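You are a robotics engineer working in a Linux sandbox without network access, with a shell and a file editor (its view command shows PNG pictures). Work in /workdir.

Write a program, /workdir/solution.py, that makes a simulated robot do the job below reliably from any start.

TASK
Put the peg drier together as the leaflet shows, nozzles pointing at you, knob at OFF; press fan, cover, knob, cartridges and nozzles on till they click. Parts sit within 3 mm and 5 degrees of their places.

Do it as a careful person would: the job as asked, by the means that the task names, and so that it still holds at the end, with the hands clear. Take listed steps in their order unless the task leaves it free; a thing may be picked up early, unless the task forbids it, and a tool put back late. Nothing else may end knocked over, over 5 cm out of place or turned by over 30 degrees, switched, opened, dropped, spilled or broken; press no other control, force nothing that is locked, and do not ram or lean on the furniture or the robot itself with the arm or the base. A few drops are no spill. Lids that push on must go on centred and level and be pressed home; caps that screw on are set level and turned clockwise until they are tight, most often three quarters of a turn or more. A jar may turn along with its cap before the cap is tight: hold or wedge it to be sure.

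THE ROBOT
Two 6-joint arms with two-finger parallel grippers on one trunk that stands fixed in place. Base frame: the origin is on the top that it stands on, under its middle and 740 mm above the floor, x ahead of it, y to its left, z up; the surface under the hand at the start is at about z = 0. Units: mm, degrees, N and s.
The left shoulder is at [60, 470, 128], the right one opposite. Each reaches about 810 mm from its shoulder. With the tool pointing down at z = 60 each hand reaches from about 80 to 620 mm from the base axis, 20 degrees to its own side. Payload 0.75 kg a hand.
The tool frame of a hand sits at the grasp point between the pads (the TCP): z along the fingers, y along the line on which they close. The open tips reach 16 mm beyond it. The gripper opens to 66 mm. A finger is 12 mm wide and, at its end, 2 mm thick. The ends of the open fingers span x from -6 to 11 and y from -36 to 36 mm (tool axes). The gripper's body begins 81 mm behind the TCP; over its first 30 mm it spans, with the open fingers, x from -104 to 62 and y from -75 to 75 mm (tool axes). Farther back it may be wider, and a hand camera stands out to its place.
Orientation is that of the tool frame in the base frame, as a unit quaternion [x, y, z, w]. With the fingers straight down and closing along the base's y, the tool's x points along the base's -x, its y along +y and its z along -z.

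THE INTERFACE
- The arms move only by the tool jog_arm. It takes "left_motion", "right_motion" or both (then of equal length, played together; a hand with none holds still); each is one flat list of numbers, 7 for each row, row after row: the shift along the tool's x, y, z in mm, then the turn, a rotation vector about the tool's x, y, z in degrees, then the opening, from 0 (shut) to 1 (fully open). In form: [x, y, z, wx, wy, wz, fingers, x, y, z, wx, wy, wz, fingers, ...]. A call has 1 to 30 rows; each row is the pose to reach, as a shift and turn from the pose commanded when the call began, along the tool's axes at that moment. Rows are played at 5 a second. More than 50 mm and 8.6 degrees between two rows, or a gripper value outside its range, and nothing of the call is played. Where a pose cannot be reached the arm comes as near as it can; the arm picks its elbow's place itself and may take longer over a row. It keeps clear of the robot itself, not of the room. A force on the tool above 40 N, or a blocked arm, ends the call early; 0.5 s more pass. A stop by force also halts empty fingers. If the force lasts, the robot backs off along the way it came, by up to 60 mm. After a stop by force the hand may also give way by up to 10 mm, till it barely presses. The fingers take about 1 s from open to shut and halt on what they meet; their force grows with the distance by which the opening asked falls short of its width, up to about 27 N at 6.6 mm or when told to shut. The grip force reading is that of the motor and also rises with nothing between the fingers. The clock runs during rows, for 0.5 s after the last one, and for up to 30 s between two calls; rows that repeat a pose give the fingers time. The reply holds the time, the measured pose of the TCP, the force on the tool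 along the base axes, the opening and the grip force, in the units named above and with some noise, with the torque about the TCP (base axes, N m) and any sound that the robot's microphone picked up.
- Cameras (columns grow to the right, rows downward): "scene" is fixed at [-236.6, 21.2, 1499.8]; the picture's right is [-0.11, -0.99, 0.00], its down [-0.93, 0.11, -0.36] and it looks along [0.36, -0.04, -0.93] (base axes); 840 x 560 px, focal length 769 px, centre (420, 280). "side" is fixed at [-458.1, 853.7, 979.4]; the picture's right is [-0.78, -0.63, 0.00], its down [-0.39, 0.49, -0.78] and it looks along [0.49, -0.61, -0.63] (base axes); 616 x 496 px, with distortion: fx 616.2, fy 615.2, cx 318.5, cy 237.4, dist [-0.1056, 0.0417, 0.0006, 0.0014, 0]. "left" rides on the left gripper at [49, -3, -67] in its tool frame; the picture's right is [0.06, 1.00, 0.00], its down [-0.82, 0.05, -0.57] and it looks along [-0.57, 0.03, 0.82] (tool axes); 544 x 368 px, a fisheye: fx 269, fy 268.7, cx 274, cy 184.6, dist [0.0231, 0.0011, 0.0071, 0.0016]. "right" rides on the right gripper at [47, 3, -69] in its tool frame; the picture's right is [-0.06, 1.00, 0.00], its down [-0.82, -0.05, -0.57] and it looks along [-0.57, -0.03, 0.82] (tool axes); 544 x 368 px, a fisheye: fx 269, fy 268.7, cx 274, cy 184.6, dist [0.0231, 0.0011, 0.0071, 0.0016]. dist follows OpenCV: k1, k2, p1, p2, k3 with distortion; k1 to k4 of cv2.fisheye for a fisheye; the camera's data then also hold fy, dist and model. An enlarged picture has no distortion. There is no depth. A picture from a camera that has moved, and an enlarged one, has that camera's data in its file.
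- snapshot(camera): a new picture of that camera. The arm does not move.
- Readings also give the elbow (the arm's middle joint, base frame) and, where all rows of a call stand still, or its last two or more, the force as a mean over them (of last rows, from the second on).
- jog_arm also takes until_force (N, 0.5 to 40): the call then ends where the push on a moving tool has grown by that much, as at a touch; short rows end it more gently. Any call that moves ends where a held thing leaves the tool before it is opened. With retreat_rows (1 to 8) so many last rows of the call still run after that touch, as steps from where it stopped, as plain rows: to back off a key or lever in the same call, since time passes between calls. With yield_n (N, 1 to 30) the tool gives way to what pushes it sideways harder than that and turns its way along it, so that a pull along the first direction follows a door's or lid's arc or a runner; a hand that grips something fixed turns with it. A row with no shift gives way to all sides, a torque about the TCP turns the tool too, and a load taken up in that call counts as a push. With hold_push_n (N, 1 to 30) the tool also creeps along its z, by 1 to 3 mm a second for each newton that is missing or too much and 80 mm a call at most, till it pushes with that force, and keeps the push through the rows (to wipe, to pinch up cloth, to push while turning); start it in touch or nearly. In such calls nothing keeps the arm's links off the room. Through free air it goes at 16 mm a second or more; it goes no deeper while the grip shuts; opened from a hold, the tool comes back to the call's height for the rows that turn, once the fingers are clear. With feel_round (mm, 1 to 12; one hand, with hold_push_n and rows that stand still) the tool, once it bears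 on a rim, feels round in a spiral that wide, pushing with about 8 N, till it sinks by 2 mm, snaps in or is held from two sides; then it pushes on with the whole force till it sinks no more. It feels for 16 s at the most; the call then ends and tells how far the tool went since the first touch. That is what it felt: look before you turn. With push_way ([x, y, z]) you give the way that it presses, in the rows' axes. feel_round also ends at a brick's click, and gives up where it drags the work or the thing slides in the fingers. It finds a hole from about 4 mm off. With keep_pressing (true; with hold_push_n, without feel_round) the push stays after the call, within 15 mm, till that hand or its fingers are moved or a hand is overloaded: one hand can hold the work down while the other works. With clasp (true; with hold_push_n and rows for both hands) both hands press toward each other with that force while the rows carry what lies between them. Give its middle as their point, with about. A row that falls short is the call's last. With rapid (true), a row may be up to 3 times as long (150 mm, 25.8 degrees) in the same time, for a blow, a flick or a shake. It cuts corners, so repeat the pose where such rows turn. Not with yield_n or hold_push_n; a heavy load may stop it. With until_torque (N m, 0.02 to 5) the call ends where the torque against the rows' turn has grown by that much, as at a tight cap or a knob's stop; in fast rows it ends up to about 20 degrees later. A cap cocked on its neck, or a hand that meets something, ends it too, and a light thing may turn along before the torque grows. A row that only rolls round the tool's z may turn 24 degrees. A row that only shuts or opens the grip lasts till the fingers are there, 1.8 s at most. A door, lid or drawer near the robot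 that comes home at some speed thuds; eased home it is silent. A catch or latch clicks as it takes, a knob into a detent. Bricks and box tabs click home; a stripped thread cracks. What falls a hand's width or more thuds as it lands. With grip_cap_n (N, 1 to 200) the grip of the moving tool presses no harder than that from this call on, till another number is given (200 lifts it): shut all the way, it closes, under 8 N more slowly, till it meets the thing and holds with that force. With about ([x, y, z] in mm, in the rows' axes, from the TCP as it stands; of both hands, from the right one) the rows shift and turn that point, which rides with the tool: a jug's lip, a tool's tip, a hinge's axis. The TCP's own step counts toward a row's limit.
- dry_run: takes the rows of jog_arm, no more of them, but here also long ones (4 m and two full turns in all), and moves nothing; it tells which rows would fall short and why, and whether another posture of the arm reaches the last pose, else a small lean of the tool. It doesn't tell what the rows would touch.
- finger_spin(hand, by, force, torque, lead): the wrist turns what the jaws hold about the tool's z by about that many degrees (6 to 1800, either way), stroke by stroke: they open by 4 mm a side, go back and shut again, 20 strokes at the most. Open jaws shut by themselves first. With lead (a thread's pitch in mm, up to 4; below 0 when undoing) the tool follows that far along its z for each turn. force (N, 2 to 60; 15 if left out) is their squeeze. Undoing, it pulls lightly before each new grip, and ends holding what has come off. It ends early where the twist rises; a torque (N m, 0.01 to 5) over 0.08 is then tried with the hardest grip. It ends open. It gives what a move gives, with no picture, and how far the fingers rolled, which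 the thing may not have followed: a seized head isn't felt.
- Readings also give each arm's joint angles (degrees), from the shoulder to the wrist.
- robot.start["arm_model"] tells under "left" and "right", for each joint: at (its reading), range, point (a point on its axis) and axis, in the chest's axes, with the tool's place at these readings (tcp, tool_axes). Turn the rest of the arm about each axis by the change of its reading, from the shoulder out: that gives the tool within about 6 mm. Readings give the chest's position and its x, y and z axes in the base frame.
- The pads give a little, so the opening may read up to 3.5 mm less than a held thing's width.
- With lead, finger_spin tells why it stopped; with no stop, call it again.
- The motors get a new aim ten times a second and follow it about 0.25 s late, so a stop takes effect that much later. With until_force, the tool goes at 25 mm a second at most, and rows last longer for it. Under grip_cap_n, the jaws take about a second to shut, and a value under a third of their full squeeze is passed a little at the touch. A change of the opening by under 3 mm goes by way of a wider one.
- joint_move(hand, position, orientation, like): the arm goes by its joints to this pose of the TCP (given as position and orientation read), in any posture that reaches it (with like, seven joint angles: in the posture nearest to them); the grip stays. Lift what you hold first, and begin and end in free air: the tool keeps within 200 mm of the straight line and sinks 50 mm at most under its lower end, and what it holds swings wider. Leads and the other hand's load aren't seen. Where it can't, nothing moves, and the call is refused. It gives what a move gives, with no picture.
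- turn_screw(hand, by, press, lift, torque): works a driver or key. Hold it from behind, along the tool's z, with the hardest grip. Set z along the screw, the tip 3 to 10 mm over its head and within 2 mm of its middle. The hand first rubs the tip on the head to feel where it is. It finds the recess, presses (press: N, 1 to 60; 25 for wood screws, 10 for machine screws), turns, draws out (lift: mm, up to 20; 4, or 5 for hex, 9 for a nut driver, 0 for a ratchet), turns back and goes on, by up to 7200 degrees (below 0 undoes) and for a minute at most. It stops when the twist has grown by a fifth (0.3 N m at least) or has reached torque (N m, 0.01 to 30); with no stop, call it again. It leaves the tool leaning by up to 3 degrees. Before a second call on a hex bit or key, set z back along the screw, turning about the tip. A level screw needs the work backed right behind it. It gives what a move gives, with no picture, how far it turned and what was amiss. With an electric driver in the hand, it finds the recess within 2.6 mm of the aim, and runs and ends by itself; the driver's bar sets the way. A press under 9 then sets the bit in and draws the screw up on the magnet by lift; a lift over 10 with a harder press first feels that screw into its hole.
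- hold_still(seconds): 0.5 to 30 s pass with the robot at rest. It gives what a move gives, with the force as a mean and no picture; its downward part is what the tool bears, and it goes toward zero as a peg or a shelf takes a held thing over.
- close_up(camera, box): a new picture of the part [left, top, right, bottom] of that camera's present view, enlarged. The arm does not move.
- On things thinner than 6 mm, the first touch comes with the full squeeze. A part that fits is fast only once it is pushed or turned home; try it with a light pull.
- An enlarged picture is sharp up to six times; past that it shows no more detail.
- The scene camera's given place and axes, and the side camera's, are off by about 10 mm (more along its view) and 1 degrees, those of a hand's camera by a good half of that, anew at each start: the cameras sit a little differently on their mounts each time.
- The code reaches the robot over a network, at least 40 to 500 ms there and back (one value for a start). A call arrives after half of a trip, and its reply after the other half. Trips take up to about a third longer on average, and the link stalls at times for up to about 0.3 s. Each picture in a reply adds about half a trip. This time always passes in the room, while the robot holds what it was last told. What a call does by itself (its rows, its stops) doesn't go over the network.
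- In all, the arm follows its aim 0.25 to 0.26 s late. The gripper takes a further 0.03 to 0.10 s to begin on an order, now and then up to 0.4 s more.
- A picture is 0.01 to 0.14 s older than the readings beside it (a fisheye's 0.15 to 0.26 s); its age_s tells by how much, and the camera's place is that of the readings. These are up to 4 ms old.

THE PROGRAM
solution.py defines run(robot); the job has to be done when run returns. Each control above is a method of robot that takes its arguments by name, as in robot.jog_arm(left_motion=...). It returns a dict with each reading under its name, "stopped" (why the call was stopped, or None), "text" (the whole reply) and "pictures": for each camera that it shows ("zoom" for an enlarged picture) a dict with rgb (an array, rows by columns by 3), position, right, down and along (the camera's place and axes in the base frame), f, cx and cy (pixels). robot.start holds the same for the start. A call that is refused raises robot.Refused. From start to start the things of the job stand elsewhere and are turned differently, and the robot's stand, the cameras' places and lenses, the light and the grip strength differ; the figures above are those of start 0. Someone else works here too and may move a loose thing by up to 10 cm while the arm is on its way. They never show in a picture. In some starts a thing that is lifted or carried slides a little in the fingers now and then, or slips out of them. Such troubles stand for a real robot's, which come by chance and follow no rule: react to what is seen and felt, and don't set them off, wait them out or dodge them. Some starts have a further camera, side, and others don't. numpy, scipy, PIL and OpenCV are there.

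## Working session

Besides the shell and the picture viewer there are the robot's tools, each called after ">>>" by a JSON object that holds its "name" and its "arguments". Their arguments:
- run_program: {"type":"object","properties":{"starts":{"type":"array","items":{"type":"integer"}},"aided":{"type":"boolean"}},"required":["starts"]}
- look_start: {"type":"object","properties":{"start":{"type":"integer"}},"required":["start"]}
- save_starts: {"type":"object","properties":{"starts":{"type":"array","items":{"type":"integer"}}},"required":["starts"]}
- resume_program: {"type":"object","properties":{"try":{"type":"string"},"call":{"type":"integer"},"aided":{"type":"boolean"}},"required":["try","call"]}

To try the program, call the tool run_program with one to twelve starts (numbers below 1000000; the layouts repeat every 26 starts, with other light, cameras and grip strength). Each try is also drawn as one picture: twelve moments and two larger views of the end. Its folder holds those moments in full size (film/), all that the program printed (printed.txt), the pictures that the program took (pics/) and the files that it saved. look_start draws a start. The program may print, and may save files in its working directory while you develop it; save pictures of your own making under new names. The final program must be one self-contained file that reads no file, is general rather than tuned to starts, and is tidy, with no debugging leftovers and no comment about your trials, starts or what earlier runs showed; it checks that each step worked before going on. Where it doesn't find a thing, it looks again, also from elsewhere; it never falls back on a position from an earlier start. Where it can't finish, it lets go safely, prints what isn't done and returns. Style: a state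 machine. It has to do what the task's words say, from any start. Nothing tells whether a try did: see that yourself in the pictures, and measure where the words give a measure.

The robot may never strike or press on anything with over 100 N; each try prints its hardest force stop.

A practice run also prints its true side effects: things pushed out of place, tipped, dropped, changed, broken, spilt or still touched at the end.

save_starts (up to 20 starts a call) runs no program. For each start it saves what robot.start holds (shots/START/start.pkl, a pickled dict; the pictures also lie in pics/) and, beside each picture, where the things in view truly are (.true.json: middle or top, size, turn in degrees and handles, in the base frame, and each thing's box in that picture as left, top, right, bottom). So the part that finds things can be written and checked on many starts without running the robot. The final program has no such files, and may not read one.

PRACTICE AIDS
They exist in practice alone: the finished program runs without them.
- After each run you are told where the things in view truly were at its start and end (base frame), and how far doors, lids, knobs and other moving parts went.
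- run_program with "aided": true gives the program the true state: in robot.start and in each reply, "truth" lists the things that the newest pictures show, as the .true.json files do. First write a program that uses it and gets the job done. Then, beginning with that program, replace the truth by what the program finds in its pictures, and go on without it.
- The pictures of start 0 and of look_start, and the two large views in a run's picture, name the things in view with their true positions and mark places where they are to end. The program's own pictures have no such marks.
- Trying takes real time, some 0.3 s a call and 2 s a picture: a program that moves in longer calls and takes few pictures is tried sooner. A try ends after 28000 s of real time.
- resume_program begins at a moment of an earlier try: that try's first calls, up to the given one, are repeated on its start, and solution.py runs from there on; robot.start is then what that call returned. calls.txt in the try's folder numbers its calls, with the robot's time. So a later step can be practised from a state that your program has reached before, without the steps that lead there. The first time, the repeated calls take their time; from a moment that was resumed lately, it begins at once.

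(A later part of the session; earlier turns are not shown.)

>>> {"name": "run_program", "arguments": {"starts": [380,16,19,388,389,390,391,392,393,394,395,396], "aided": false}}

```text
start 380: the program ran to its end; ended at 1847 s after 1250 calls; force stops 0; side effects: none; picture: runs/036_start380/film.png
truly, at the start (base frame, mm): peg drier base middle [395.0, -8.0, 38.0], turned -88.0 degrees; air filter middle [159.0, 313.0, 13.0], turned 142.0 degrees; drip tray middle [506.0, 231.0, 8.0], turned 90.0 degrees; drip tray middle [353.0, 404.0, 8.0], turned -156.0 degrees; riser tube middle [235.0, -548.0, 82.0], turned 37.0 degrees; riser tube middle [219.0, -158.0, 82.0], turned -179.0 degrees; riser tube middle [651.0, -351.0, 82.0], turned -151.0 degrees; riser tube middle [231.0, -286.0, 82.0], turned -21.0 degrees; fan wheel middle [226.0, -64.0, 16.0], turned -18.0 degrees; filter cover middle [286.0, 222.0, 13.0], turned -49.0 degrees; timer knob middle [302.0, -261.0, 10.0], turned -41.0 degrees; scent cartridge middle [401.0, -572.0, 20.0], turned -117.0 degrees; scent cartridge middle [303.0, -510.0, 20.0], turned 61.0 degrees; air nozzle middle [370.0, -277.0, 51.0], turned -78.0 degrees; air nozzle middle [370.0, -332.0, 51.0], turned -105.0 degrees; air nozzle middle [370.0, -396.0, 51.0], turned -82.0 degrees
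truly, at the end (base frame, mm): peg drier base middle [395.0, -8.0, 38.0], turned -88.0 degrees; air filter middle [439.0, -6.0, 68.0], turned -66.0 degrees; drip tray middle [389.0, 112.0, 70.0], turned 92.0 degrees; drip tray middle [400.0, -127.0, 70.0], turned 92.0 degrees; riser tube middle [350.0, -130.0, 124.0], turned -125.0 degrees; riser tube middle [450.0, -126.0, 124.0], turned 122.0 degrees; riser tube middle [340.0, 110.0, 124.0], turned -128.0 degrees; riser tube middle [440.0, 114.0, 124.0], turned 27.0 degrees; fan wheel middle [440.0, -6.0, 58.0], turned 47.0 degrees; filter cover middle [440.0, -6.0, 75.0], turned 74.0 degrees; timer knob middle [343.0, -10.0, 73.0], turned -88.0 degrees; scent cartridge middle [387.0, 50.0, 82.0], turned 92.0 degrees; scent cartridge middle [392.0, -66.0, 82.0], turned -87.0 degrees; air nozzle middle [340.0, -130.0, 230.0], turned -88.0 degrees; air nozzle middle [330.0, 109.0, 230.0], turned -88.0 degrees; air nozzle middle [440.0, -126.0, 230.0], turned -89.0 degrees
The drier is put together.

start 16: the program ran to its end; ended at 1465 s after 989 calls; force stops 0; side effects: none; picture: runs/036_start16/film.png
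truly, at the start (base frame, mm): peg drier base middle [395.0, -8.0, 38.0], turned -88.0 degrees; air filter middle [159.0, 313.0, 13.0], turned 142.0 degrees; drip tray middle [506.0, 231.0, 8.0], turned 90.0 degrees; drip tray middle [353.0, 404.0, 8.0], turned -156.0 degrees; riser tube middle [235.0, -548.0, 82.0], turned 37.0 degrees; riser tube middle [219.0, -158.0, 82.0], turned -179.0 degrees; riser tube middle [651.0, -351.0, 82.0], turned -151.0 degrees; riser tube middle [231.0, -286.0, 82.0], turned -21.0 degrees; fan wheel middle [226.0, -64.0, 16.0], turned -18.0 degrees; filter cover middle [286.0, 222.0, 13.0], turned -49.0 degrees; timer knob middle [302.0, -261.0, 10.0], turned -41.0 degrees; scent cartridge middle [401.0, -572.0, 20.0], turned -117.0 degrees; scent cartridge middle [303.0, -510.0, 20.0], turned 61.0 degrees; air nozzle middle [370.0, -277.0, 51.0], turned -78.0 degrees; air nozzle middle [370.0, -332.0, 51.0], turned -105.0 degrees; air nozzle middle [370.0, -396.0, 51.0], turned -82.0 degrees
truly, at the end (base frame, mm): peg drier base middle [395.0, -8.0, 38.0], turned -88.0 degrees; air filter middle [440.0, -6.0, 68.0], turned -64.0 degrees; drip tray middle [390.0, 112.0, 70.0], turned 93.0 degrees; drip tray middle [400.0, -127.0, 70.0], turned 92.0 degrees; riser tube middle [350.0, -130.0, 124.0], turned -141.0 degrees; riser tube middle [450.0, -126.0, 124.0], turned 124.0 degrees; riser tube middle [340.0, 110.0, 124.0], turned -134.0 degrees; riser tube middle [440.0, 114.0, 124.0], turned 127.0 degrees; fan wheel middle [440.0, -6.0, 58.0], turned 45.0 degrees; filter cover middle [440.0, -6.0, 75.0], turned 25.0 degrees; timer knob middle [343.0, -10.0, 73.0], turned -88.0 degrees; scent cartridge middle [387.0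, 50.0, 82.0], turned 92.0 degrees; scent cartridge middle [392.0, -66.0, 82.0], turned -88.0 degrees; air nozzle middle [340.0, -130.0, 230.0], turned -88.0 degrees; air nozzle middle [330.0, 109.0, 230.0], turned -89.0 degrees; air nozzle middle [440.0, -126.0, 230.0], turned -89.0 degrees
PICK: the fingers did not shut on the cover
APPROACH: the cover is not where it was
The drier is put together.

start 19: the program ran to its end; ended at 1712 s after 1045 calls; force stops 0; side effects: none; picture: runs/036_start19/film.png
truly, at the start (base frame, mm): peg drier base middle [344.0, 8.0, 38.0], turned -93.0 degrees; air filter middle [465.0, 380.0, 13.0], turned -101.0 degrees; drip tray middle [312.0, 289.0, 8.0], turned -123.0 degrees; drip tray middle [292.0, 431.0, 8.0], turned -101.0 degrees; riser tube middle [540.0, -297.0, 82.0], turned 112.0 degrees; riser tube middle [360.0, -466.0, 82.0], turned -177.0 degrees; riser tube middle [361.0, -222.0, 90.0], turned -86.0 degrees; riser tube middle [424.0, -526.0, 82.0], turned -90.0 degrees; fan wheel middle [145.0, 48.0, 16.0], turned 69.0 degrees; filter cover middle [150.0, 267.0, 13.0], turned 111.0 degrees; timer knob middle [114.0, -225.0, 10.0], turned 148.0 degrees; scent cartridge middle [186.0, -305.0, 20.0], turned -11.0 degrees; air nozzle middle [187.0, -106.0, 43.0], turned -4.0 degrees; air nozzle middle [273.0, -223.0, 43.0], turned 55.0 degrees; air nozzle middle [326.0, -333.0, 51.0], turned -82.0 degrees; air nozzle middle [249.0, -451.0, 43.0], turned -68.0 degrees
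truly, at the end (base frame, mm): peg drier base middle [344.0, 8.0, 38.0], turned -93.0 degrees; air filter middle [390.0, 5.0, 68.0], turned 168.0 degrees; drip tray middle [352.0, 128.0, 70.0], turned 87.0 degrees; drip tray middle [338.0, -111.0, 70.0], turned 87.0 degrees; riser tube middle [288.0, -109.0, 124.0], turned 154.0 degrees; riser tube middle [401.0, 125.0, 124.0], turned -46.0 degrees; riser tube middle [387.0, -115.0, 124.0], turned -88.0 degrees; riser tube middle [302.0, 131.0, 124.0], turned 41.0 degrees; fan wheel middle [389.0, 6.0, 58.0], turned 156.0 degrees; filter cover middle [389.0, 6.0, 75.0], turned 3.0 degrees; timer knob middle [293.0, 11.0, 73.0], turned -92.0 degrees; scent cartridge middle [336.0, -49.0, 83.0], turned 87.0 degrees; scent cartridge middle [343.0, 67.0, 82.0], turned -93.0 degrees; air nozzle middle [391.0, 126.0, 230.0], turned -95.0 degrees; air nozzle middle [377.0, -114.0, 230.0], turned -94.0 degrees; air nozzle middle [278.0, -108.0, 230.0], turned -94.0 degrees
PICK: the fingers did not shut on the tray
APPROACH: the tray is not where it was
The drier is put together.

start 388: the program ran to its end; ended at 1405 s after 899 calls; force stops 0; side effects: none; picture: runs/036_start388/film.png
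truly, at the start (base frame, mm): peg drier base middle [325.0, 79.0, 38.0], turned -1.0 degrees; air filter middle [268.0, 447.0, 13.0], turned -40.0 degrees; drip tray middle [429.0, 284.0, 8.0], turned -113.0 degrees; drip tray middle [411.0, 461.0, 8.0], turned -25.0 degrees; riser tube middle [363.0, -69.0, 82.0], turned -87.0 degrees; riser tube middle [178.0, -214.0, 82.0], turned 68.0 degrees; riser tube middle [235.0, -318.0, 82.0], turned -144.0 degrees; riser tube middle [667.0, -425.0, 82.0], turned 116.0 degrees; fan wheel middle [121.0, 228.0, 16.0], turned 141.0 degrees; filter cover middle [33.0, 331.0, 13.0], turned -77.0 degrees; timer knob middle [162.0, -118.0, 10.0], turned -160.0 degrees; scent cartridge middle [107.0, -299.0, 20.0], turned 36.0 degrees; scent cartridge middle [258.0, -127.0, 20.0], turned -119.0 degrees; air nozzle middle [195.0, -235.0, 15.0], turned 125.0 degrees; air nozzle middle [376.0, -235.0, 51.0], turned -106.0 degrees; air nozzle middle [219.0, -412.0, 43.0], turned -112.0 degrees
truly, at the end (base frame, mm): peg drier base middle [312.0, 78.0, 38.0], turned -90.0 degrees; air filter middle [356.0, 78.0, 68.0], turned -133.0 degrees; drip tray middle [312.0, 200.0, 75.0], turned 90.0 degrees; drip tray middle [312.0, -42.0, 70.0], turned -90.0 degrees; riser tube middle [397.0, -505.0, 82.0], turned -147.0 degrees; riser tube middle [178.0, -214.0, 82.0], turned 68.0 degrees; riser tube middle [235.0, -318.0, 82.0], turned -144.0 degrees; riser tube middle [667.0, -425.0, 82.0], turned 116.0 degrees; fan wheel middle [357.0, 78.0, 58.0], turned -40.0 degrees; filter cover middle [357.0, 78.0, 75.0], turned -169.0 degrees; timer knob middle [260.0, 79.0, 73.0], turned -91.0 degrees; scent cartridge middle [307.0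, 136.0, 82.0], turned 90.0 degrees; scent cartridge middle [306.0, 20.0, 82.0], turned 90.0 degrees; air nozzle middle [195.0, -235.0, 15.0], turned 125.0 degrees; air nozzle middle [376.0, -235.0, 51.0], turned -106.0 degrees; air nozzle middle [219.0, -412.0, 43.0], turned -112.0 degrees
TURN_BASE: stopped in row 3 (right hand): the held thing left the tool; the commanded pose is now the measured one
CHECK: the tray does not sit in its place
PLAN: no tray can be brought to its place
PLAN: no tray can be brought to its place
PLAN: no tray can be brought to its place
PLAN: no tray can be brought to its place
PLAN: no tray can be brought to its place
PLAN: no tray can be brought to its place
PLAN: no tray can be brought to its place
Not done: tray, tube, tube, tube, tube, nozzle, nozzle, nozzle, nozzle

start 389: the program ran to its end; ended at 2082 s after 1376 calls; force stops 0; side effects: none; picture: runs/036_start389/film.png
truly, at the start (base frame, mm): peg drier base middle [419.0, -42.0, 38.0], turned -91.0 degrees; air filter middle [563.0, 341.0, 13.0], turned 41.0 degrees; drip tray middle [175.0, 23.0, 8.0], turned -41.0 degrees; drip tray middle [241.0, 455.0, 8.0], turned -121.0 degrees; riser tube middle [648.0, -344.0, 82.0], turned -90.0 degrees; riser tube middle [542.0, -384.0, 82.0], turned 136.0 degrees; riser tube middle [298.0, -213.0, 18.0], turned -103.0 degrees; riser tube middle [306.0, -578.0, 82.0], turned -108.0 degrees; fan wheel middle [436.0, 181.0, 16.0], turned 27.0 degrees; filter cover middle [164.0, 295.0, 13.0], turned 45.0 degrees; timer knob middle [216.0, -248.0, 10.0], turned 88.0 degrees; scent cartridge middle [286.0, -352.0, 20.0], turned -82.0 degrees; scent cartridge middle [122.0, -264.0, 20.0], turned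 -30.0 degrees; air nozzle middle [370.0, -277.0, 51.0], turned -78.0 degrees; air nozzle middle [370.0, -332.0, 51.0], turned -105.0 degrees; air nozzle middle [370.0, -396.0, 51.0], turned -82.0 degrees
truly, at the end (base frame, mm): peg drier base middle [419.0, -42.0, 38.0], turned -91.0 degrees; air filter middle [465.0, -43.0, 68.0], turned -35.0 degrees; drip tray middle [421.0, 79.0, 70.0], turned 90.0 degrees; drip tray middle [418.0, -161.0, 70.0], turned -91.0 degrees; riser tube middle [467.0, -163.0, 124.0], turned -75.0 degrees; riser tube middle [471.0, 78.0, 124.0], turned -103.0 degrees; riser tube middle [367.0, -161.0, 124.0], turned -25.0 degrees; riser tube middle [371.0, 79.0, 124.0], turned 43.0 degrees; fan wheel middle [464.0, -42.0, 58.0], turned 135.0 degrees; filter cover middle [464.0, -42.0, 75.0], turned -75.0 degrees; timer knob middle [367.0, -41.0, 73.0], turned -92.0 degrees; scent cartridge middle [413.0, -99.0, 82.0], turned -90.0 degrees; scent cartridge middle [415.0, 17.0, 82.0], turned 89.0 degrees; air nozzle middle [361.0, 78.0, 230.0], turned -91.0 degrees; air nozzle middle [458.0, -162.0, 230.0], turned -91.0 degrees; air nozzle middle [461.0, 78.0, 230.0], turned -91.0 degrees
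APPROACH: the fan is not where it was
LINE_UP: stopped in row 12 (right hand): the held thing left the tool; the commanded pose is now the measured one
SET_DOWN: stopped in row 9 (right hand): the held thing left the tool; the commanded pose is now the measured one
The drier is put together.

start 390: the program ran to its end; ended at 1346 s after 1045 calls; force stops 0; side effects: none; picture: runs/036_start390/film.png
truly, at the start (base frame, mm): peg drier base middle [405.0, -47.0, 38.0], turned -96.0 degrees; air filter middle [123.0, 237.0, 13.0], turned 171.0 degrees; drip tray middle [406.0, 192.0, 8.0], turned -104.0 degrees; drip tray middle [365.0, 343.0, 8.0], turned 111.0 degrees; riser tube middle [160.0, -155.0, 82.0], turned 82.0 degrees; riser tube middle [584.0, -320.0, 82.0], turned 12.0 degrees; riser tube middle [265.0, -411.0, 82.0], turned -24.0 degrees; riser tube middle [625.0, -523.0, 82.0], turned 66.0 degrees; fan wheel middle [233.0, 458.0, 16.0], turned 107.0 degrees; filter cover middle [183.0, 87.0, 13.0], turned 145.0 degrees; timer knob middle [224.0, -312.0, 10.0], turned -27.0 degrees; scent cartridge middle [223.0, -48.0, 20.0], turned -127.0 degrees; scent cartridge middle [175.0, -224.0, 20.0], turned -3.0 degrees; air nozzle middle [304.0, -317.0, 43.0], turned 98.0 degrees; air nozzle middle [391.0, -369.0, 51.0], turned -107.0 degrees; air nozzle middle [364.0, -436.0, 51.0], turned 118.0 degrees
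truly, at the end (base frame, mm): peg drier base middle [405.0, -47.0, 38.0], turned -96.0 degrees; air filter middle [449.0, -52.0, 68.0], turned -19.0 degrees; drip tray middle [392.0, -166.0, 70.0], turned 84.0 degrees; drip tray middle [418.0, 73.0, 70.0], turned -96.0 degrees; riser tube middle [468.0, 67.0, 124.0], turned 150.0 degrees; riser tube middle [368.0, 78.0, 124.0], turned 7.0 degrees; riser tube middle [441.0, -172.0, 124.0], turned -61.0 degrees; riser tube middle [342.0, -161.0, 124.0], turned 132.0 degrees; fan wheel middle [450.0, -52.0, 58.0], turned -111.0 degrees; filter cover middle [450.0, -52.0, 75.0], turned 108.0 degrees; timer knob middle [353.0, -41.0, 73.0], turned -96.0 degrees; scent cartridge middle [406.0, 11.0, 82.0], turned -97.0 degrees; scent cartridge middle [394.0, -104.0, 82.0], turned -97.0 degrees; air nozzle middle [459.0, 68.0, 231.0], turned -96.0 degrees; air nozzle middle [332.0, -160.0, 230.0], turned -96.0 degrees; air nozzle middle [431.0, -170.0, 230.0], turned -96.0 degrees
APPROACH: the knob is not where it was
The drier is put together.

start 391: the program ran to its end; ended at 1869 s after 1223 calls; force stops 0; side effects: none; picture: runs/036_start391/film.png
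truly, at the start (base frame, mm): peg drier base middle [407.0, -17.0, 38.0], turned 83.0 degrees; air filter middle [110.0, 286.0, 13.0], turned 66.0 degrees; drip tray middle [472.0, 241.0, 8.0], turned -93.0 degrees; drip tray middle [349.0, 393.0, 8.0], turned 170.0 degrees; riser tube middle [168.0, -78.0, 82.0], turned -43.0 degrees; riser tube middle [216.0, -405.0, 82.0], turned -166.0 degrees; riser tube middle [673.0, -385.0, 82.0], turned -123.0 degrees; riser tube middle [533.0, -368.0, 82.0], turned -22.0 degrees; fan wheel middle [459.0, 343.0, 16.0], turned -83.0 degrees; filter cover middle [228.0, 459.0, 13.0], turned -51.0 degrees; timer knob middle [221.0, -317.0, 10.0], turned -100.0 degrees; scent cartridge middle [290.0, -549.0, 20.0], turned 164.0 degrees; scent cartridge middle [179.0, -207.0, 20.0], turned 39.0 degrees; air nozzle middle [295.0, -236.0, 51.0], turned 68.0 degrees; air nozzle middle [313.0, -302.0, 51.0], turned -101.0 degrees; air nozzle middle [301.0, -401.0, 51.0], turned -170.0 degrees
truly, at the end (base frame, mm): peg drier base middle [301.0, -16.0, 38.0], turned -90.0 degrees; air filter middle [345.0, -16.0, 68.0], turned -134.0 degrees; drip tray middle [301.0, 104.0, 70.0], turned -90.0 degrees; drip tray middle [301.0, -136.0, 70.0], turned 90.0 degrees; riser tube middle [350.0, -136.0, 124.0], turned -74.0 degrees; riser tube middle [251.0, -136.0, 124.0], turned 135.0 degrees; riser tube middle [250.0, 104.0, 124.0], turned -63.0 degrees; riser tube middle [350.0, 104.0, 124.0], turned -18.0 degrees; fan wheel middle [346.0, -16.0, 58.0], turned 127.0 degrees; filter cover middle [346.0, -16.0, 75.0], turned 38.0 degrees; timer knob middle [249.0, -16.0, 73.0], turned -90.0 degrees; scent cartridge middle [296.0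, -74.0, 82.0], turned -90.0 degrees; scent cartridge middle [296.0, 42.0, 82.0], turned -90.0 degrees; air nozzle middle [340.0, -135.0, 230.0], turned -91.0 degrees; air nozzle middle [240.0, 104.0, 230.0], turned -90.0 degrees; air nozzle middle [241.0, -136.0, 230.0], turned -90.0 degrees
TURN_BASE: the fingers are not on the collars
The drier is put together.

start 392: the program ran to its end; ended at 1375 s after 995 calls; force stops 0; side effects: none; picture: runs/036_start392/film.png
truly, at the start (base frame, mm): peg drier base middle [402.0, -58.0, 38.0], turned -97.0 degrees; air filter middle [546.0, 307.0, 13.0], turned -60.0 degrees; drip tray middle [525.0, 204.0, 8.0], turned -98.0 degrees; drip tray middle [298.0, 223.0, 8.0], turned -162.0 degrees; riser tube middle [582.0, -441.0, 82.0], turned -25.0 degrees; riser tube middle [583.0, -346.0, 82.0], turned 75.0 degrees; riser tube middle [433.0, -575.0, 82.0], turned 99.0 degrees; riser tube middle [282.0, -376.0, 18.0], turned -14.0 degrees; fan wheel middle [334.0, 372.0, 16.0], turned 119.0 degrees; filter cover middle [145.0, 22.0, 13.0], turned -32.0 degrees; timer knob middle [244.0, -264.0, 10.0], turned 165.0 degrees; scent cartridge middle [311.0, -457.0, 9.0], turned -175.0 degrees; scent cartridge middle [195.0, -214.0, 20.0], turned -59.0 degrees; air nozzle middle [370.0, -277.0, 51.0], turned -78.0 degrees; air nozzle middle [370.0, -332.0, 51.0], turned -105.0 degrees; air nozzle middle [403.0, -424.0, 51.0], turned 12.0 degrees
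truly, at the end (base frame, mm): peg drier base middle [402.0, -58.0, 38.0], turned -97.0 degrees; air filter middle [446.0, -64.0, 68.0], turned -126.0 degrees; drip tray middle [387.0, -178.0, 70.0], turned 83.0 degrees; drip tray middle [417.0, 61.0, 70.0], turned 83.0 degrees; riser tube middle [367.0, 67.0, 124.0], turned 88.0 degrees; riser tube middle [466.0, 54.0, 124.0], turned 141.0 degrees; riser tube middle [436.0, -183.0, 124.0], turned -132.0 degrees; riser tube middle [337.0, -171.0, 124.0], turned 133.0 degrees; fan wheel middle [446.0, -64.0, 58.0], turned -160.0 degrees; filter cover middle [446.0, -64.0, 75.0], turned -84.0 degrees; timer knob middle [350.0, -52.0, 73.0], turned -97.0 degrees; scent cartridge middle [389.0, -115.0, 82.0], turned 82.0 degrees; scent cartridge middle [404.0, 0.0, 82.0], turned 83.0 degrees; air nozzle middle [426.0, -182.0, 230.0], turned -96.0 degrees; air nozzle middle [358.0, 67.0, 230.0], turned -97.0 degrees; air nozzle middle [327.0, -169.0, 230.0], turned -98.0 degrees
The drier is put together.

start 393: the program ran to its end; ended at 1500 s after 1108 calls; force stops 0; side effects: none; picture: runs/036_start393/film.png
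truly, at the start (base frame, mm): peg drier base middle [407.0, -32.0, 38.0], turned -93.0 degrees; air filter middle [230.0, 340.0, 13.0], turned 28.0 degrees; drip tray middle [391.0, 204.0, 8.0], turned -78.0 degrees; drip tray middle [428.0, 298.0, 8.0], turned -91.0 degrees; riser tube middle [148.0, -85.0, 82.0], turned -155.0 degrees; riser tube middle [459.0, -519.0, 82.0], turned 42.0 degrees; riser tube middle [315.0, -499.0, 82.0], turned 166.0 degrees; riser tube middle [584.0, -328.0, 82.0], turned -104.0 degrees; fan wheel middle [146.0, 344.0, 16.0], turned -134.0 degrees; filter cover middle [132.0, 70.0, 13.0], turned 57.0 degrees; timer knob middle [108.0, -209.0, 10.0], turned -6.0 degrees; scent cartridge middle [535.0, -405.0, 20.0], turned 116.0 degrees; scent cartridge middle [263.0, -389.0, 20.0], turned -61.0 degrees; air nozzle middle [368.0, -246.0, 51.0], turned -80.0 degrees; air nozzle middle [367.0, -302.0, 51.0], turned -107.0 degrees; air nozzle middle [365.0, -366.0, 51.0], turned -84.0 degrees
truly, at the end (base frame, mm): peg drier base middle [407.0, -32.0, 38.0], turned -93.0 degrees; air filter middle [452.0, -36.0, 68.0], turned -154.0 degrees; drip tray middle [399.0, -153.0, 70.0], turned 87.0 degrees; drip tray middle [414.0, 88.0, 70.0], turned 86.0 degrees; riser tube middle [464.0, 84.0, 124.0], turned -82.0 degrees; riser tube middle [449.0, -155.0, 124.0], turned 98.0 degrees; riser tube middle [350.0, -149.0, 124.0], turned -108.0 degrees; riser tube middle [364.0, 91.0, 124.0], turned -19.0 degrees; fan wheel middle [452.0, -35.0, 58.0], turned 27.0 degrees; filter cover middle [452.0, -35.0, 75.0], turned 8.0 degrees; timer knob middle [355.0, -29.0, 73.0], turned -95.0 degrees; scent cartridge middle [405.0, 26.0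, 82.0], turned 87.0 degrees; scent cartridge middle [398.0, -90.0, 82.0], turned 86.0 degrees; air nozzle middle [340.0, -149.0, 230.0], turned -91.0 degrees; air nozzle middle [355.0, 90.0, 230.0], turned -94.0 degrees; air nozzle middle [439.0, -154.0, 230.0], turned -93.0 degrees
The drier is put together.

start 394: the program ran to its end; ended at 1568 s after 1034 calls; force stops 0; side effects: none; picture: runs/036_start394/film.png
truly, at the start (base frame, mm): peg drier base middle [241.0, 7.0, 38.0], turned -6.0 degrees; air filter middle [219.0, 208.0, 13.0], turned 132.0 degrees; drip tray middle [476.0, 230.0, 8.0], turned 86.0 degrees; drip tray middle [491.0, 380.0, 8.0], turned 126.0 degrees; riser tube middle [439.0, -170.0, 82.0], turned 46.0 degrees; riser tube middle [528.0, -341.0, 82.0], turned 97.0 degrees; riser tube middle [383.0, -546.0, 82.0], turned 33.0 degrees; riser tube middle [571.0, -421.0, 82.0], turned -68.0 degrees; fan wheel middle [144.0, 333.0, 16.0], turned -168.0 degrees; filter cover middle [228.0, 435.0, 13.0], turned 57.0 degrees; timer knob middle [254.0, -201.0, 10.0], turned 4.0 degrees; scent cartridge middle [73.0, -242.0, 20.0], turned 78.0 degrees; scent cartridge middle [185.0, -267.0, 20.0], turned 165.0 degrees; air nozzle middle [343.0, -193.0, 43.0], turned 38.0 degrees; air nozzle middle [228.0, -344.0, 43.0], turned -155.0 degrees; air nozzle middle [363.0, -368.0, 51.0], turned 13.0 degrees
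truly, at the end (base frame, mm): peg drier base middle [292.0, 31.0, 38.0], turned -91.0 degrees; air filter middle [337.0, 30.0, 68.0], turned 41.0 degrees; drip tray middle [291.0, -90.0, 70.0], turned -91.0 degrees; drip tray middle [294.0, 150.0, 70.0], turned 89.0 degrees; riser tube middle [240.0, -89.0, 124.0], turned 60.0 degrees; riser tube middle [343.0, 150.0, 124.0], turned -114.0 degrees; riser tube middle [341.0, -90.0, 124.0], turned 108.0 degrees; riser tube middle [243.0, 152.0, 124.0], turned 51.0 degrees; fan wheel middle [337.0, 30.0, 58.0], turned 56.0 degrees; filter cover middle [337.0, 30.0, 75.0], turned -108.0 degrees; timer knob middle [240.0, 31.0, 73.0], turned -91.0 degrees; scent cartridge middle [287.0, 89.0, 82.0], turned -91.0 degrees; scent cartridge middle [286.0, -27.0, 82.0], turned -90.0 degrees; air nozzle middle [331.0, -90.0, 230.0], turned -91.0 degrees; air nozzle middle [230.0, -89.0, 230.0], turned -91.0 degrees; air nozzle middle [333.0, 150.0, 230.0], turned -92.0 degrees
The drier is put together.

start 395: the program ran to its end; ended at 1349 s after 981 calls; force stops 0; side effects: none; picture: runs/036_start395/film.png
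truly, at the start (base frame, mm): peg drier base middle [268.0, -17.0, 38.0], turned -91.0 degrees; air filter middle [294.0, 217.0, 13.0], turned -140.0 degrees; drip tray middle [450.0, 215.0, 8.0], turned -100.0 degrees; drip tray middle [492.0, 405.0, 8.0], turned 1.0 degrees; riser tube middle [506.0, 32.0, 82.0], turned -145.0 degrees; riser tube middle [578.0, -407.0, 82.0], turned 119.0 degrees; riser tube middle [274.0, -599.0, 18.0], turned 87.0 degrees; riser tube middle [415.0, -549.0, 82.0], turned 30.0 degrees; fan wheel middle [253.0, 411.0, 16.0], turned -33.0 degrees; filter cover middle [206.0, 259.0, 13.0], turned 14.0 degrees; timer knob middle [282.0, -328.0, 10.0], turned -132.0 degrees; scent cartridge middle [431.0, -126.0, 20.0], turned 176.0 degrees; scent cartridge middle [228.0, -215.0, 20.0], turned 47.0 degrees; air nozzle middle [289.0, -293.0, 23.0], turned 61.0 degrees; air nozzle middle [378.0, -324.0, 51.0], turned -104.0 degrees; air nozzle middle [244.0, -432.0, 43.0], turned -63.0 degrees
truly, at the end (base frame, mm): peg drier base middle [268.0, -17.0, 38.0], turned -91.0 degrees; air filter middle [313.0, -18.0, 68.0], turned -61.0 degrees; drip tray middle [266.0, -138.0, 70.0], turned -91.0 degrees; drip tray middle [269.0, 102.0, 70.0], turned -91.0 degrees; riser tube middle [318.0, 102.0, 124.0], turned -177.0 degrees; riser tube middle [219.0, 104.0, 124.0], turned 149.0 degrees; riser tube middle [216.0, -137.0, 124.0], turned 94.0 degrees; riser tube middle [316.0, -138.0, 124.0], turned 104.0 degrees; fan wheel middle [313.0, -18.0, 58.0], turned 57.0 degrees; filter cover middle [313.0, -18.0, 75.0], turned 149.0 degrees; timer knob middle [216.0, -17.0, 73.0], turned -89.0 degrees; scent cartridge middle [263.0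, 41.0, 83.0], turned -91.0 degrees; scent cartridge middle [262.0, -75.0, 83.0], turned -91.0 degrees; air nozzle middle [307.0, -138.0, 230.0], turned -91.0 degrees; air nozzle middle [209.0, 104.0, 230.0], turned -91.0 degrees; air nozzle middle [309.0, 102.0, 230.0], turned -93.0 degrees
The drier is put together.

start 396: the program ran to its end; ended at 1401 s after 1113 calls; force stops 0; side effects: none; picture: runs/036_start396/film.png
truly, at the start (base frame, mm): peg drier base middle [354.0, 24.0, 38.0], turned -86.0 degrees; air filter middle [436.0, 465.0, 13.0], turned -77.0 degrees; drip tray middle [259.0, 267.0, 8.0], turned -72.0 degrees; drip tray middle [462.0, 306.0, 8.0], turned -62.0 degrees; riser tube middle [131.0, 80.0, 82.0], turned 116.0 degrees; riser tube middle [493.0, -269.0, 82.0], turned 98.0 degrees; riser tube middle [616.0, -422.0, 82.0], turned -173.0 degrees; riser tube middle [498.0, -418.0, 82.0], turned -83.0 degrees; fan wheel middle [44.0, 314.0, 16.0], turned -33.0 degrees; filter cover middle [93.0, 172.0, 13.0], turned 161.0 degrees; timer knob middle [161.0, -243.0, 10.0], turned 49.0 degrees; scent cartridge middle [79.0, -297.0, 20.0], turned 34.0 degrees; scent cartridge middle [256.0, -181.0, 20.0], turned -167.0 degrees; air nozzle middle [336.0, -190.0, 51.0], turned -5.0 degrees; air nozzle middle [309.0, -270.0, 51.0], turned -104.0 degrees; air nozzle middle [182.0, -335.0, 43.0], turned -71.0 degrees
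truly, at the end (base frame, mm): peg drier base middle [354.0, 24.0, 38.0], turned -86.0 degrees; air filter middle [399.0, 28.0, 68.0], turned 13.0 degrees; drip tray middle [346.0, 145.0, 70.0], turned 94.0 degrees; drip tray middle [362.0, -95.0, 70.0], turned 94.0 degrees; riser tube middle [396.0, 147.0, 124.0], turned 179.0 degrees; riser tube middle [412.0, -92.0, 124.0], turned 87.0 degrees; riser tube middle [296.0, 141.0, 124.0], turned -80.0 degrees; riser tube middle [312.0, -99.0, 124.0], turned -19.0 degrees; fan wheel middle [399.0, 27.0, 58.0], turned 150.0 degrees; filter cover middle [399.0, 27.0, 75.0], turned -151.0 degrees; timer knob middle [302.0, 21.0, 73.0], turned -87.0 degrees; scent cartridge middle [345.0, 82.0, 82.0], turned -86.0 degrees; scent cartridge middle [353.0, -34.0, 83.0], turned 94.0 degrees; air nozzle middle [302.0, -99.0, 230.0], turned -87.0 degrees; air nozzle middle [402.0, -92.0, 230.0], turned -85.0 degrees; air nozzle middle [387.0, 146.0, 230.0], turned -86.0 degrees
The drier is put together.
```

```bash
cd /workdir && md5sum solution.py && cat src/f_plan.py && wc -l runs/036_start388/calls.txt && ls runs/036_start388/pics | grep png | tr '\n' ' '
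```

```text
c7ad421ce1818547815ca6825f564e17  solution.py


# ---------------------------------------------------------------- planning

HEADINGS = np.arange(0, 360, 15.0)
LEANS = (-90, -75, -60, -48, -35, -25, -12, 0, 12, 25, 35, 48, 60, 75, 90)
FACING = -90.0
COLLAR_OPENING = 50.0
HOOK_PLAY = 16.0


class Hold:
    """The ways to grip one kind of part: a row for each place of the pads and lean, a column for each heading.

    `widths` gives the part's width between the pads at the headings that suit it, or at any. `twists` tells how
    far the shut fingers would push on the part above their pads, and so turn it.
    """

    def __init__(self, model, places, widths, best_lean=0.0):
        self.model = model
        rows = np.array([(*place, lean, rank) for rank, place in enumerate(places) for lean in LEANS])
        aside, height, self.leans, rank = rows.T[..., None]
        self.grasps = turn(Z, HEADINGS) @ shift(aside, 0, height) @ turn(Y, 180 + self.leans) @ shift(z=-PAD)
        self.widths = np.array([widths.get(heading % 180, widths.get("any", np.inf)) for heading in HEADINGS])
        self.opening = min(max(widths.values()) + 15, FULL_OPENING)
        self.back = max(60, model.height - height.min() + 30)
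        unsuited = np.where(np.isinf(self.widths), np.inf, 0)
        self.costs = np.minimum(((self.leans - best_lean) / 30) ** 2, 3) + rank.clip(0, 1) + unsuited
        beads = np.vstack([hand_beads(self.opening), [48, 0, -68, 30]])
        way_in = self.grasps[:, :, None] @ shift(z=np.array([0, -15, -30, -50]))
        self.costs[clearance(carry(way_in, beads[:, :3]), beads[:, 3], model.solids, 10).min(2) < 2.5] = np.inf
        shanks = [[finger_points(width, way)[18:] for way in (-1, 1)] for width in self.widths.clip(0, FULL_OPENING)]
        shanks = carry(self.grasps, np.reshape(shanks, (len(HEADINGS), -1, 3)))
        self.twists = (1.5 - clearance(shanks, np.zeros(1), model.solids, 10)).clip(0)

    def turned(self, costs, angle):
        """The costs of the grasps once the part is turned by the angle."""
        return np.roll(costs, -round(angle / 15), axis=1)

    def over_turns(self, costs):
        """The least cost of each grasp over the turns that leave the part looking the same, and that turn."""
        angles = np.arange(0, 360, self.model.period or 15)
        options = np.array([self.turned(costs, angle) for angle in angles])
        return options.min(0), angles[options.argmin(0)]


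HOLDS = {hold.model: hold for hold in (
    Hold(FAN, [(0, 23)], {"any": 14}),
    Hold(FILTER, [(0, 18)], {"any": 51}),
    Hold(COVER, [(0, 16)], {"any": 59}),
    Hold(CARTRIDGE, [(0, 28)], {90: 18, 0: 30}),
    Hold(KNOB, [(0, 11)], {"any": 32}),
    Hold(TRAY, [(0, 10), (25, 10), (-25, 10)], {90: 58}),
    Hold(TUBE, [(0, 120), (0, 85), (0, 50)], {"any": 30}, -10),
    Hold(NOZZLE, [(0, 25)], {"any": 34}, -10),
)}
TRAY_WALLS = [block((x - 1, x + 1), (-85, 85), (0, 16)) for x in (-28, 28)]
HOOK = Hold(Model("inside of a tray", None, [block((-29, 29), (-85, 85), (0, 2)), *TRAY_WALLS]), [(0, 13)], {"any": 0})


@dataclass
class Move:
    """One arm takes a part, with one of the grasps of a Hold, to a pose on the table or in a seat."""
    cost: float
    arm: Arm = None
    thing: Thing = None
    choice: tuple = None
    goal: np.ndarray = None
    seat: Seat = None
    dragged: bool = False

    @property
    def hold(self):
        return HOOK if self.dragged else HOLDS[self.thing.model]

    @property
    def tool(self):
        """The pose in which the hand takes the part."""
        return self.thing.pose @ self.hold.grasps[self.choice]


NO_MOVE = Move(np.inf)


def cheapest(moves):
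    return min([NO_MOVE, *moves], key=lambda move: move.cost)


def least(costs):
    """The least of the costs, and its row and column."""
    return costs.min(), np.unravel_index(costs.argmin(), costs.shape)


def strain(joints):
    """A cost for postures near a joint's limit or at full stretch."""
    room, stretch = slack(joints), (55 - joints[..., 2]).clip(0)
    return np.where(room > 0, 4 / (room.clip(0) + 2) + (stretch / 14) ** 2, np.inf)


def viewpoints(arm, target, distance, solids, room=25):
    """Clear postures from which the hand's camera sees the target, above the fingers, at that distance."""
    lean, heading, spin = np.array([(0, 0, spin) for spin in range(0, 360, 30)]
                                   + list(product((16, 32, 45), range(0, 360, 45), range(0, 360, 30)))).T
    sights = shift(*target) @ turn(Z, heading) @ turn(Y, 180 + lean) @ turn(Z, spin) @ shift(z=-distance)
    joints = arm.solve(sights @ inv(arm.camera @ turn(X, 12)))
    good = slack(joints) > 5
    if good.any():
        good[good] = arm.gaps(joints[good], solids, load=arm.load()) > room
    return joints[good], lean[good]


class Planner:
    """Chooses which arm takes which part where, and how the base is turned."""

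    def __init__(self, world, arms):
        self.world, self.arms = world, arms
        self.failures = []

    def costs(self, arm, hold, pose, solids, lift=40.0, among=True):
        """For each grasp of a part at this pose, how awkward it is to reach, leave and lift from there."""
        tools = pose @ hold.grasps
        stations = [tools, tools @ shift(z=-25), tools @ shift(z=-hold.back), shift(z=lift) @ tools]
        joints = arm.solve(np.stack(stations, 2))
        costs = strain(joints).max(2)
        costs[(np.ptp(joints, axis=2).max(-1) > 60) | ~np.asarray(among)] = np.inf
        possible = np.isfinite(costs)
        if possible.any():
            gaps = arm.gaps(joints[possible], solids, hold.opening, limit=16).min(1)
            costs[possible] += np.where(gaps > 1.5, 16 / gaps.clip(1) - 1, np.inf)
        for tool in (tool for failed, tool in self.failures if failed is arm):
            apart = motion_of(inv(tool) @ tools.reshape(-1, 4, 4)).reshape(*costs.shape, 6)
            costs += 6 * np.exp(-(norm(apart) / 40) ** 2)
        return costs

    def pick_costs(self, arm, thing, without=()):
        hold, solids = HOLDS[thing.model], self.world.obstacles([thing, *without])
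        return hold.costs + self.costs(arm, hold, thing.pose, solids, among=np.isfinite(hold.costs))

    def seat_costs(self, arm, seat, solids):
        hold, well = HOLDS[seat.model], 9 * (seat.model is FAN)
        pose = shift(z=well) @ self.world.at_seat(seat).pose
        elbows = np.nan_to_num(arm.solve(shift(z=seat.entry) @ pose @ hold.grasps)[..., 2])
        unsure = (hold.leans / 35) ** 4 + ((61 - elbows).clip(0) / (6 if seat.model in (TUBE, TRAY) else 12)) ** 2
        unsure += 5 * (np.cos(np.radians(HEADINGS)) ** 4 + hold.twists) * (seat.model is NOZZLE)
        return hold.over_turns(self.costs(arm, hold, pose, solids, seat.entry + 30) + unsure)

    def spots(self, model, arms, solids, count):
        """Roomy places on the table within the reach of all these arms, best first."""
        places = np.array(list(product(range(80, 600, 15), range(-570, 571, 15), [12.0])))
        places = places[(np.abs(carry(inv(self.world.table.pose), places)[:, :2]) < (360, 540)).all(1)]
        costs = sum(((norm(places - place_of(arm.foot)) - 400) / 200) ** 6 for arm in arms)
        places, costs = places[costs < 14], costs[costs < 14]
        gaps = clearance(places[:, None], np.array([min(model.radius, 28)]), solids, 70)
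        costs, chosen = costs + np.where(gaps > 8, 100 / gaps.clip(1), np.inf), []
        while len(chosen) < count and np.isfinite(costs).any():
            chosen += [shift(*places[costs.argmin(), :2])]
            costs[norm(places - places[costs.argmin()]) < 40] = np.inf
        return chosen

    def set_downs(self, arm, picks, onward=None, keep_out=(), without=()):
        """Yields moves that stand a part on the table; `picks` maps parts of one kind to their grasps' costs.

        `onward` is an arm that is to take the part from there, with the costs of its grasps at the seat.
        """
        picks = {thing: costs for thing, costs in picks.items() if np.isfinite(costs).any()}
        if not picks:
            return
        model = next(iter(picks)).model
        hold, arms = HOLDS[model], {arm, onward[0] if onward else arm}
        things = self.world.fixtures() + self.world.things([*without, *(picks if len(picks) == 1 else ())])
        for spot in self.spots(model, arms, things + list(keep_out), 6):
            there = {each: self.costs(each, hold, spot, things + GUARDS + [FLOOR]) for each in arms}
            gaps = Thing(model, spot @ turn(Z, HEADINGS)).gap(things + list(keep_out))
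            for angle, gap in zip(HEADINGS[gaps > 6], gaps[gaps > 6]):
                later = (hold.costs + hold.turned(there[onward[0]], angle) + onward[1]).min() if onward else 0
                for thing, costs in picks.items():
                    cost, choice = least(costs + hold.turned(there[arm], angle))
                    yield Move(cost + later + 40 / gap, arm, thing, choice, spot @ turn(Z, angle))

    def lay_downs(self, arm, thing, picks, without=()):
        """Yields moves that lay a lying part where it is easier to stand up; `picks` are its grasps' costs."""
        model, hold = thing.model, HOLDS[thing.model]
        if thing.upright or not model.lies or np.isinf(picks).all():
            return
        rest = max(model.lies, key=lambda rest: rest[Z, :3] @ thing.pose[Z, :3])
        from_above = np.isfinite(hold.costs) & (tilt_of(rest @ hold.grasps) > 130)
        things = self.world.fixtures() + self.world.things([thing, *without])
        for spot in self.spots(model, [arm], things, 4):
            standing = self.costs(arm, hold, spot, things + GUARDS + [FLOOR]).min(1, keepdims=True)
            for pose in spot @ turn(Z, HEADINGS[::2]) @ rest:
                gap = Thing(model, pose).gap(things)
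                if gap > 10:
                    there = self.costs(arm, hold, pose, things + GUARDS + [FLOOR], among=from_above)
                    cost, choice = least(picks + there)
                    yield Move(cost + (hold.costs + there + standing).min() + 40 / gap, arm, thing, choice, pose)

    def drags(self, thing, without=()):
        """Yields moves that hook the fingers into a tray and pull it sideways, to where they can straddle it."""
        if thing.model is not TRAY or not thing.upright:
            return
        hold, without = HOLDS[TRAY], [thing, *without]
        solids, things = self.world.obstacles(without), self.world.things(without)
        for arm, distance in product(self.arms, (-60, -35, 35, 60)):
            goal = thing.pose @ shift(distance)
            on_table = (np.abs(carry(inv(self.world.table.pose) @ goal, TRAY.corners)[:, :2]) < (400, 600)).all()
            if on_table and Thing(TRAY, goal).gap(self.world.fixtures() + things) > 3:
                ends = thing.pose, goal @ shift(np.sign(distance) * HOOK_PLAY)
                cost, choice = least(HOOK.costs + sum(self.costs(arm, HOOK, pose, solids) for pose in ends))
                later = min((hold.costs + self.costs(each, hold, goal, solids)).min() for each in self.arms)
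                yield Move(cost + later + 2, arm, thing, choice, goal, dragged=True)

    def toward(self, seat, without=()):
        """The best first move for filling a seat: straight there, or by way of the table."""
        loose, room = [thing for thing in self.world.loose if thing not in without], self.world.at_seat(seat).solids()
        squatters = {thing for thing in loose if thing.gap(room) < -3}
        things = [thing for thing in loose if thing.model is seat.model and squatters <= {thing}]
        picks = {arm: {thing: self.pick_costs(arm, thing, without) for thing in things} for arm in self.arms}
        places = {arm: self.seat_costs(arm, seat, self.world.obstacles(without)) for arm in self.arms}
        moves = []
        for arm, thing in product(self.arms, things):
            cost, choice = least(picks[arm][thing] + places[arm][0])
            moves += [Move(cost - 3, arm, thing, choice, seat.pose @ turn(Z, places[arm][1][choice]), seat)]
        for arm, other in product(self.arms, repeat=2):
            floor = min([costs.min() for costs in picks[arm].values()], default=np.inf) + places[other][0].min()
            if floor + 3 < cheapest(moves).cost:
                moves += self.set_downs(arm, picks[arm], (other, places[other][0]), without=without)
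        onward = min((costs + HOLDS[seat.model].costs).min() for costs, _ in places.values()) + 6
        for arm, thing in product(self.arms, things):
            if picks[arm][thing].min() + onward + 6 < cheapest(moves).cost:
                moves += [replace(move, cost=move.cost + onward)
                          for move in self.lay_downs(arm, thing, picks[arm][thing], without)]
        for thing in things:
            if onward + 4 < cheapest(moves).cost:
                moves += [replace(move, cost=move.cost + onward) for move in self.drags(thing, without)]
        return cheapest(moves)

    def aside(self, thing, keep_out):
        """The best move that gets a part out of the way."""
        picks = {arm: self.pick_costs(arm, thing) for arm in self.arms}
        move = cheapest(move for arm in self.arms for move in self.set_downs(arm, {thing: picks[arm]}, None, keep_out))
        if move is NO_MOVE:
            move = cheapest(move for arm in self.arms for move in self.lay_downs(arm, thing, picks[arm]))
        if min(costs.min() for costs in picks.values()) > 8:
            move = cheapest([move, *self.drags(thing)])
        return move

    def put_away(self, move):
        """The best way to free a hand that is in the middle of a move."""
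        picks = np.full(move.hold.costs.shape, np.inf)
        picks[move.choice] = 0
        best = cheapest(self.set_downs(move.arm, {move.thing: picks}))
        return cheapest(self.lay_downs(move.arm, move.thing, picks)) if best is NO_MOVE else best

    def hemmed_in(self, seat, step):
        """How hard a seat would be to reach if it were the last of its step."""
        others = solids_of(self.world.at_seat(other) for other in step if other is not seat)
        solids = self.world.obstacles(self.world.loose) + others
        return min((self.seat_costs(arm, seat, solids)[0] + HOLDS[seat.model].costs).min() for arm in self.arms)

    def next_move(self, step):
        """The next move of a step, which may be to shift a part that is in the way."""
        seats = [seat for seat in step if not seat.filled]
        if len(seats) > 1:
            seats.sort(key=lambda seat: -self.hemmed_in(seat, step))
        move = self.toward(seats[0])
        if move is not NO_MOVE:
            return move
        loose = self.world.loose
        wanted = [thing for thing in loose if thing.model is seats[0].model] + [self.world.at_seat(seats[0])]
        for thing in sorted(loose, key=lambda thing: min(norm(thing.middle - near.middle) for near in wanted)):
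            if self.toward(seats[0], [thing]) is not NO_MOVE:
                keep_out = [lathe((130, 0), (130, 60)).at(level(near.pose, 0)) for near in wanted + [thing]]
                move = self.aside(thing, keep_out)
                if move is not NO_MOVE:
                    return move
        return cheapest(self.toward(seat) for seat in seats[1:])

    def base_paths(self):
        """Ways to slide the base to a free place and turn its front to the robot, best first.

        Each comes with the poses of its first stroke, the room it sweeps and the parts that stand there.
        """
        start, fixtures = self.world.base.pose, self.world.fixtures()
        rim = np.vstack([rectangle(0, 0, z, 162, 97, spacing=20)[:, :3] for z in (-50, -12)] + [BASE.solids[0].corners])
        needed, options = wrap(FACING - yaw_of(start)), []
        angles = [angle + 3 * np.sign(angle) for angle in (needed, needed - 360 * np.sign(needed)) if abs(angle) < 200]
        for x, y, angle, wait in product(range(255, 346, 15), range(-60, 91, 15), angles, (0, 3, 6)):
            turns = np.append(np.zeros(wait), np.linspace(0, angle, 8 + int(abs(angle) / 7)))
            slide = np.array([x, y, DECK]) - place_of(start)
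            path = shift(*np.outer(slide, np.minimum(np.arange(len(turns)) / 7, 1))) @ start @ turn(Z, turns)
            gaps = clearance(carry(path, rim), np.zeros(1), fixtures, 15)
            if gaps.min() < min(gaps[0] - 1, 10) or gaps[7:].min() < 10:
                continue
            swept = [BASE.solids[0].at(pose) for pose in path]
            ahead = [thing for thing in self.world.loose if thing.gap(swept) < 10]
            first = path[np.abs(turns) <= (abs(angle) / 2 if abs(angle) > 110 else 111)]
            cost = len(ahead) + np.hypot(x - 300, y + 10) / 50 + norm(slide) * (1 + wait / 3) / 100 + abs(angle) / 100
            options += [(cost, first, swept, ahead)]
        return [option[1:] for option in sorted(options, key=lambda option: option[0])]

    def collar_paths(self, path):
        """Tool poses for two hands that come down on opposite collars, take the base along the path and rise."""
        lean, heading = np.array(list(product((0, -12, 12, -24, 24), HEADINGS))).T
        hands = shift(z=4.5 + np.abs(lean) / 12) @ turn(Z, heading) @ turn(Y, 180 + lean) @ shift(-3, 0, -13)
        raised = np.vstack([shift(z=50) @ path[:1], path, shift(z=50) @ path[-1:]])
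        solids, best = self.world.obstacles([self.world.base]), (np.inf, None)
        for x, y in SOCKETS:
            total, tools, others = 0.0, {}, []
            for arm, way in zip(self.arms, (1, -1)):
                options = raised @ shift(way * x, way * y) @ hands[:, None]
                joints = arm.solve(options)
                costs = strain(joints).max(1) + (lean / 15) ** 2
                costs[np.abs(np.diff(joints, axis=1)).max((1, 2)) > 25] = np.inf
                possible = np.isfinite(costs)
                if not possible.any():
                    break
                gaps = np.min([arm.gaps(joints[possible, k], solids + (others[k] if others else []), COLLAR_OPENING)
                               for k in range(len(raised))], 0)
                costs[possible] += np.where(gaps > 8, 60 / gaps.clip(1), np.inf)
                total, tools[arm] = total + costs.min(), options[costs.argmin()]
                others = [arm.solids(posture) for posture in joints[costs.argmin()]] if np.isfinite(total) else []
            else:
                best = min(best, (total, tools), key=lambda entry: entry[0])
        return best[1]

    def next_for_base(self):
        """What to do next for turning the base: a move that clears a part away, or else the hands' paths."""
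        for path, swept, ahead in self.base_paths()[:12]:
            moves = (self.aside(thing, swept) for thing in ahead)
            move = next((move for move in moves if move is not NO_MOVE), NO_MOVE)
            tools = None if ahead else self.collar_paths(path)
            if tools or move is not NO_MOVE:
                return move, tools and (path, tools)
        return NO_MOVE, None
899 runs/036_start388/calls.txt
000_left.png 000_right.png 000_scene.png 000_side.png 007_zoom.png 008_zoom.png 009_zoom.png 010_zoom.png 011_zoom.png 012_zoom.png 013_zoom.png 014_zoom.png 015_zoom.png 016_zoom.png 017_zoom.png 021_zoom.png 025_zoom.png 028_zoom.png 033_zoom.png 037_zoom.png 041_zoom.png 045_zoom.png 052_zoom.png 057_zoom.png 062_zoom.png 066_zoom.png 073_zoom.png 077_zoom.png 080_zoom.png 084_zoom.png 085_zoom.png 086_zoom.png 087_zoom.png 088_zoom.png 089_zoom.png 090_zoom.png 091_zoom.png 092_zoom.png 093_zoom.png 094_zoom.png 098_zoom.png 110_zoom.png 124_zoom.png 130_zoom.png 143_zoom.png 179_zoom.png 180_zoom.png 181_zoom.png 182_zoom.png 183_zoom.png 184_zoom.png 185_zoom.png 186_zoom.png 187_zoom.png 188_zoom.png 189_zoom.png 193_zoom.png 205_zoom.png 238_zoom.png 239_zoom.png 240_zoom.png 241_zoom.png 242_zoom.png 243_zoom.png 244_zoom.png 245_zoom.png 246_zoom.png 247_zoom.png 248_zoom.png 252_zoom.png 263_zoom.png 265_zoom.png 286_zoom.png 291_zoom.png 301_zoom.png 303_zoom.png 324_zoom.png 327_zoom.png 339_zoom.png 341_zoom.png 343_zoom.png 345_zoom.png 363_zoom.png 383_zoom.png 389_zoom.png 400_zoom.png 402_zoom.png 428_zoom.png 432_zoom.png 444_zoom.png 456_zoom.png 463_zoom.png 473_zoom.png 475_zoom.png 491_zoom.png 511_zoom.png 514_zoom.png 525_zoom.png 527_zoom.png 540_zoom.png 552_zoom.png 563_zoom.png 576_zoom.png 578_zoom.png 582_zoom.png 599_zoom.png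 603_zoom.png 614_zoom.png 616_zoom.png 636_zoom.png 640_zoom.png 650_zoom.png 652_zoom.png 671_zoom.png 678_zoom.png 679_zoom.png 680_zoom.png 681_zoom.png 682_zoom.png 683_zoom.png 684_zoom.png 685_zoom.png 686_zoom.png 687_zoom.png 688_zoom.png 693_zoom.png 696_zoom.png 703_zoom.png 704_zoom.png 705_zoom.png 706_zoom.png 707_zoom.png 708_zoom.png 709_zoom.png 710_zoom.png 711_zoom.png 712_zoom.png 713_zoom.png 716_zoom.png 717_zoom.png 718_zoom.png 719_zoom.png 720_zoom.png 721_zoom.png 722_zoom.png 723_zoom.png 724_zoom.png 725_zoom.png 726_zoom.png 731_zoom.png 732_zoom.png 733_zoom.png 734_zoom.png 735_zoom.png 736_zoom.png 737_zoom.png 738_zoom.png 739_zoom.png 740_zoom.png 741_zoom.png 746_zoom.png 747_zoom.png 748_zoom.png 749_zoom.png 750_zoom.png 751_zoom.png 752_zoom.png 753_zoom.png 754_zoom.png 755_zoom.png 756_zoom.png 759_zoom.png 760_zoom.png 761_zoom.png 762_zoom.png 763_zoom.png 764_zoom.png 765_zoom.png 766_zoom.png 767_zoom.png 768_zoom.png 769_zoom.png 773_zoom.png 774_zoom.png 775_zoom.png 776_zoom.png 777_zoom.png 778_zoom.png 779_zoom.png 780_zoom.png 781_zoom.png 782_zoom.png 783_zoom.png 789_zoom.png 792_zoom.png 796_zoom.png 799_zoom.png 802_zoom.png 805_zoom.png 808_zoom.png 812_zoom.png 816_zoom.png 819_zoom.png 822_zoom.png 825_zoom.png 828_zoom.png 831_zoom.png 836_zoom.png 837_zoom.png 838_zoom.png 839_zoom.png 840_zoom.png 841_zoom.png 842_zoom.png 843_zoom.png 844_zoom.png 845_zoom.png 846_zoom.png 850_zoom.png 851_zoom.png 852_zoom.png 853_zoom.png 854_zoom.png 855_zoom.png 856_zoom.png 857_zoom.png 858_zoom.png 859_zoom.png 860_zoom.png 863_zoom.png 864_zoom.png 865_zoom.png 866_zoom.png 867_zoom.png 868_zoom.png 869_zoom.png 870_zoom.png 871_zoom.png 872_zoom.png 873_zoom.png 877_zoom.png 878_zoom.png 879_zoom.png 880_zoom.png 881_zoom.png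 882_zoom.png 883_zoom.png 884_zoom.png 885_zoom.png 886_zoom.png 887_zoom.png 892_zoom.png 896_zoom.png 900_zoom.png 903_zoom.png 906_zoom.png 909_zoom.png 912_zoom.png 915_zoom.png 920_zoom.png 923_zoom.png 927_zoom.png 930_zoom.png 933_zoom.png 936_zoom.png 942_zoom.png 943_zoom.png 944_zoom.png 945_zoom.png 946_zoom.png 947_zoom.png 948_zoom.png 949_zoom.png 950_zoom.png 951_zoom.png 952_zoom.png 
```

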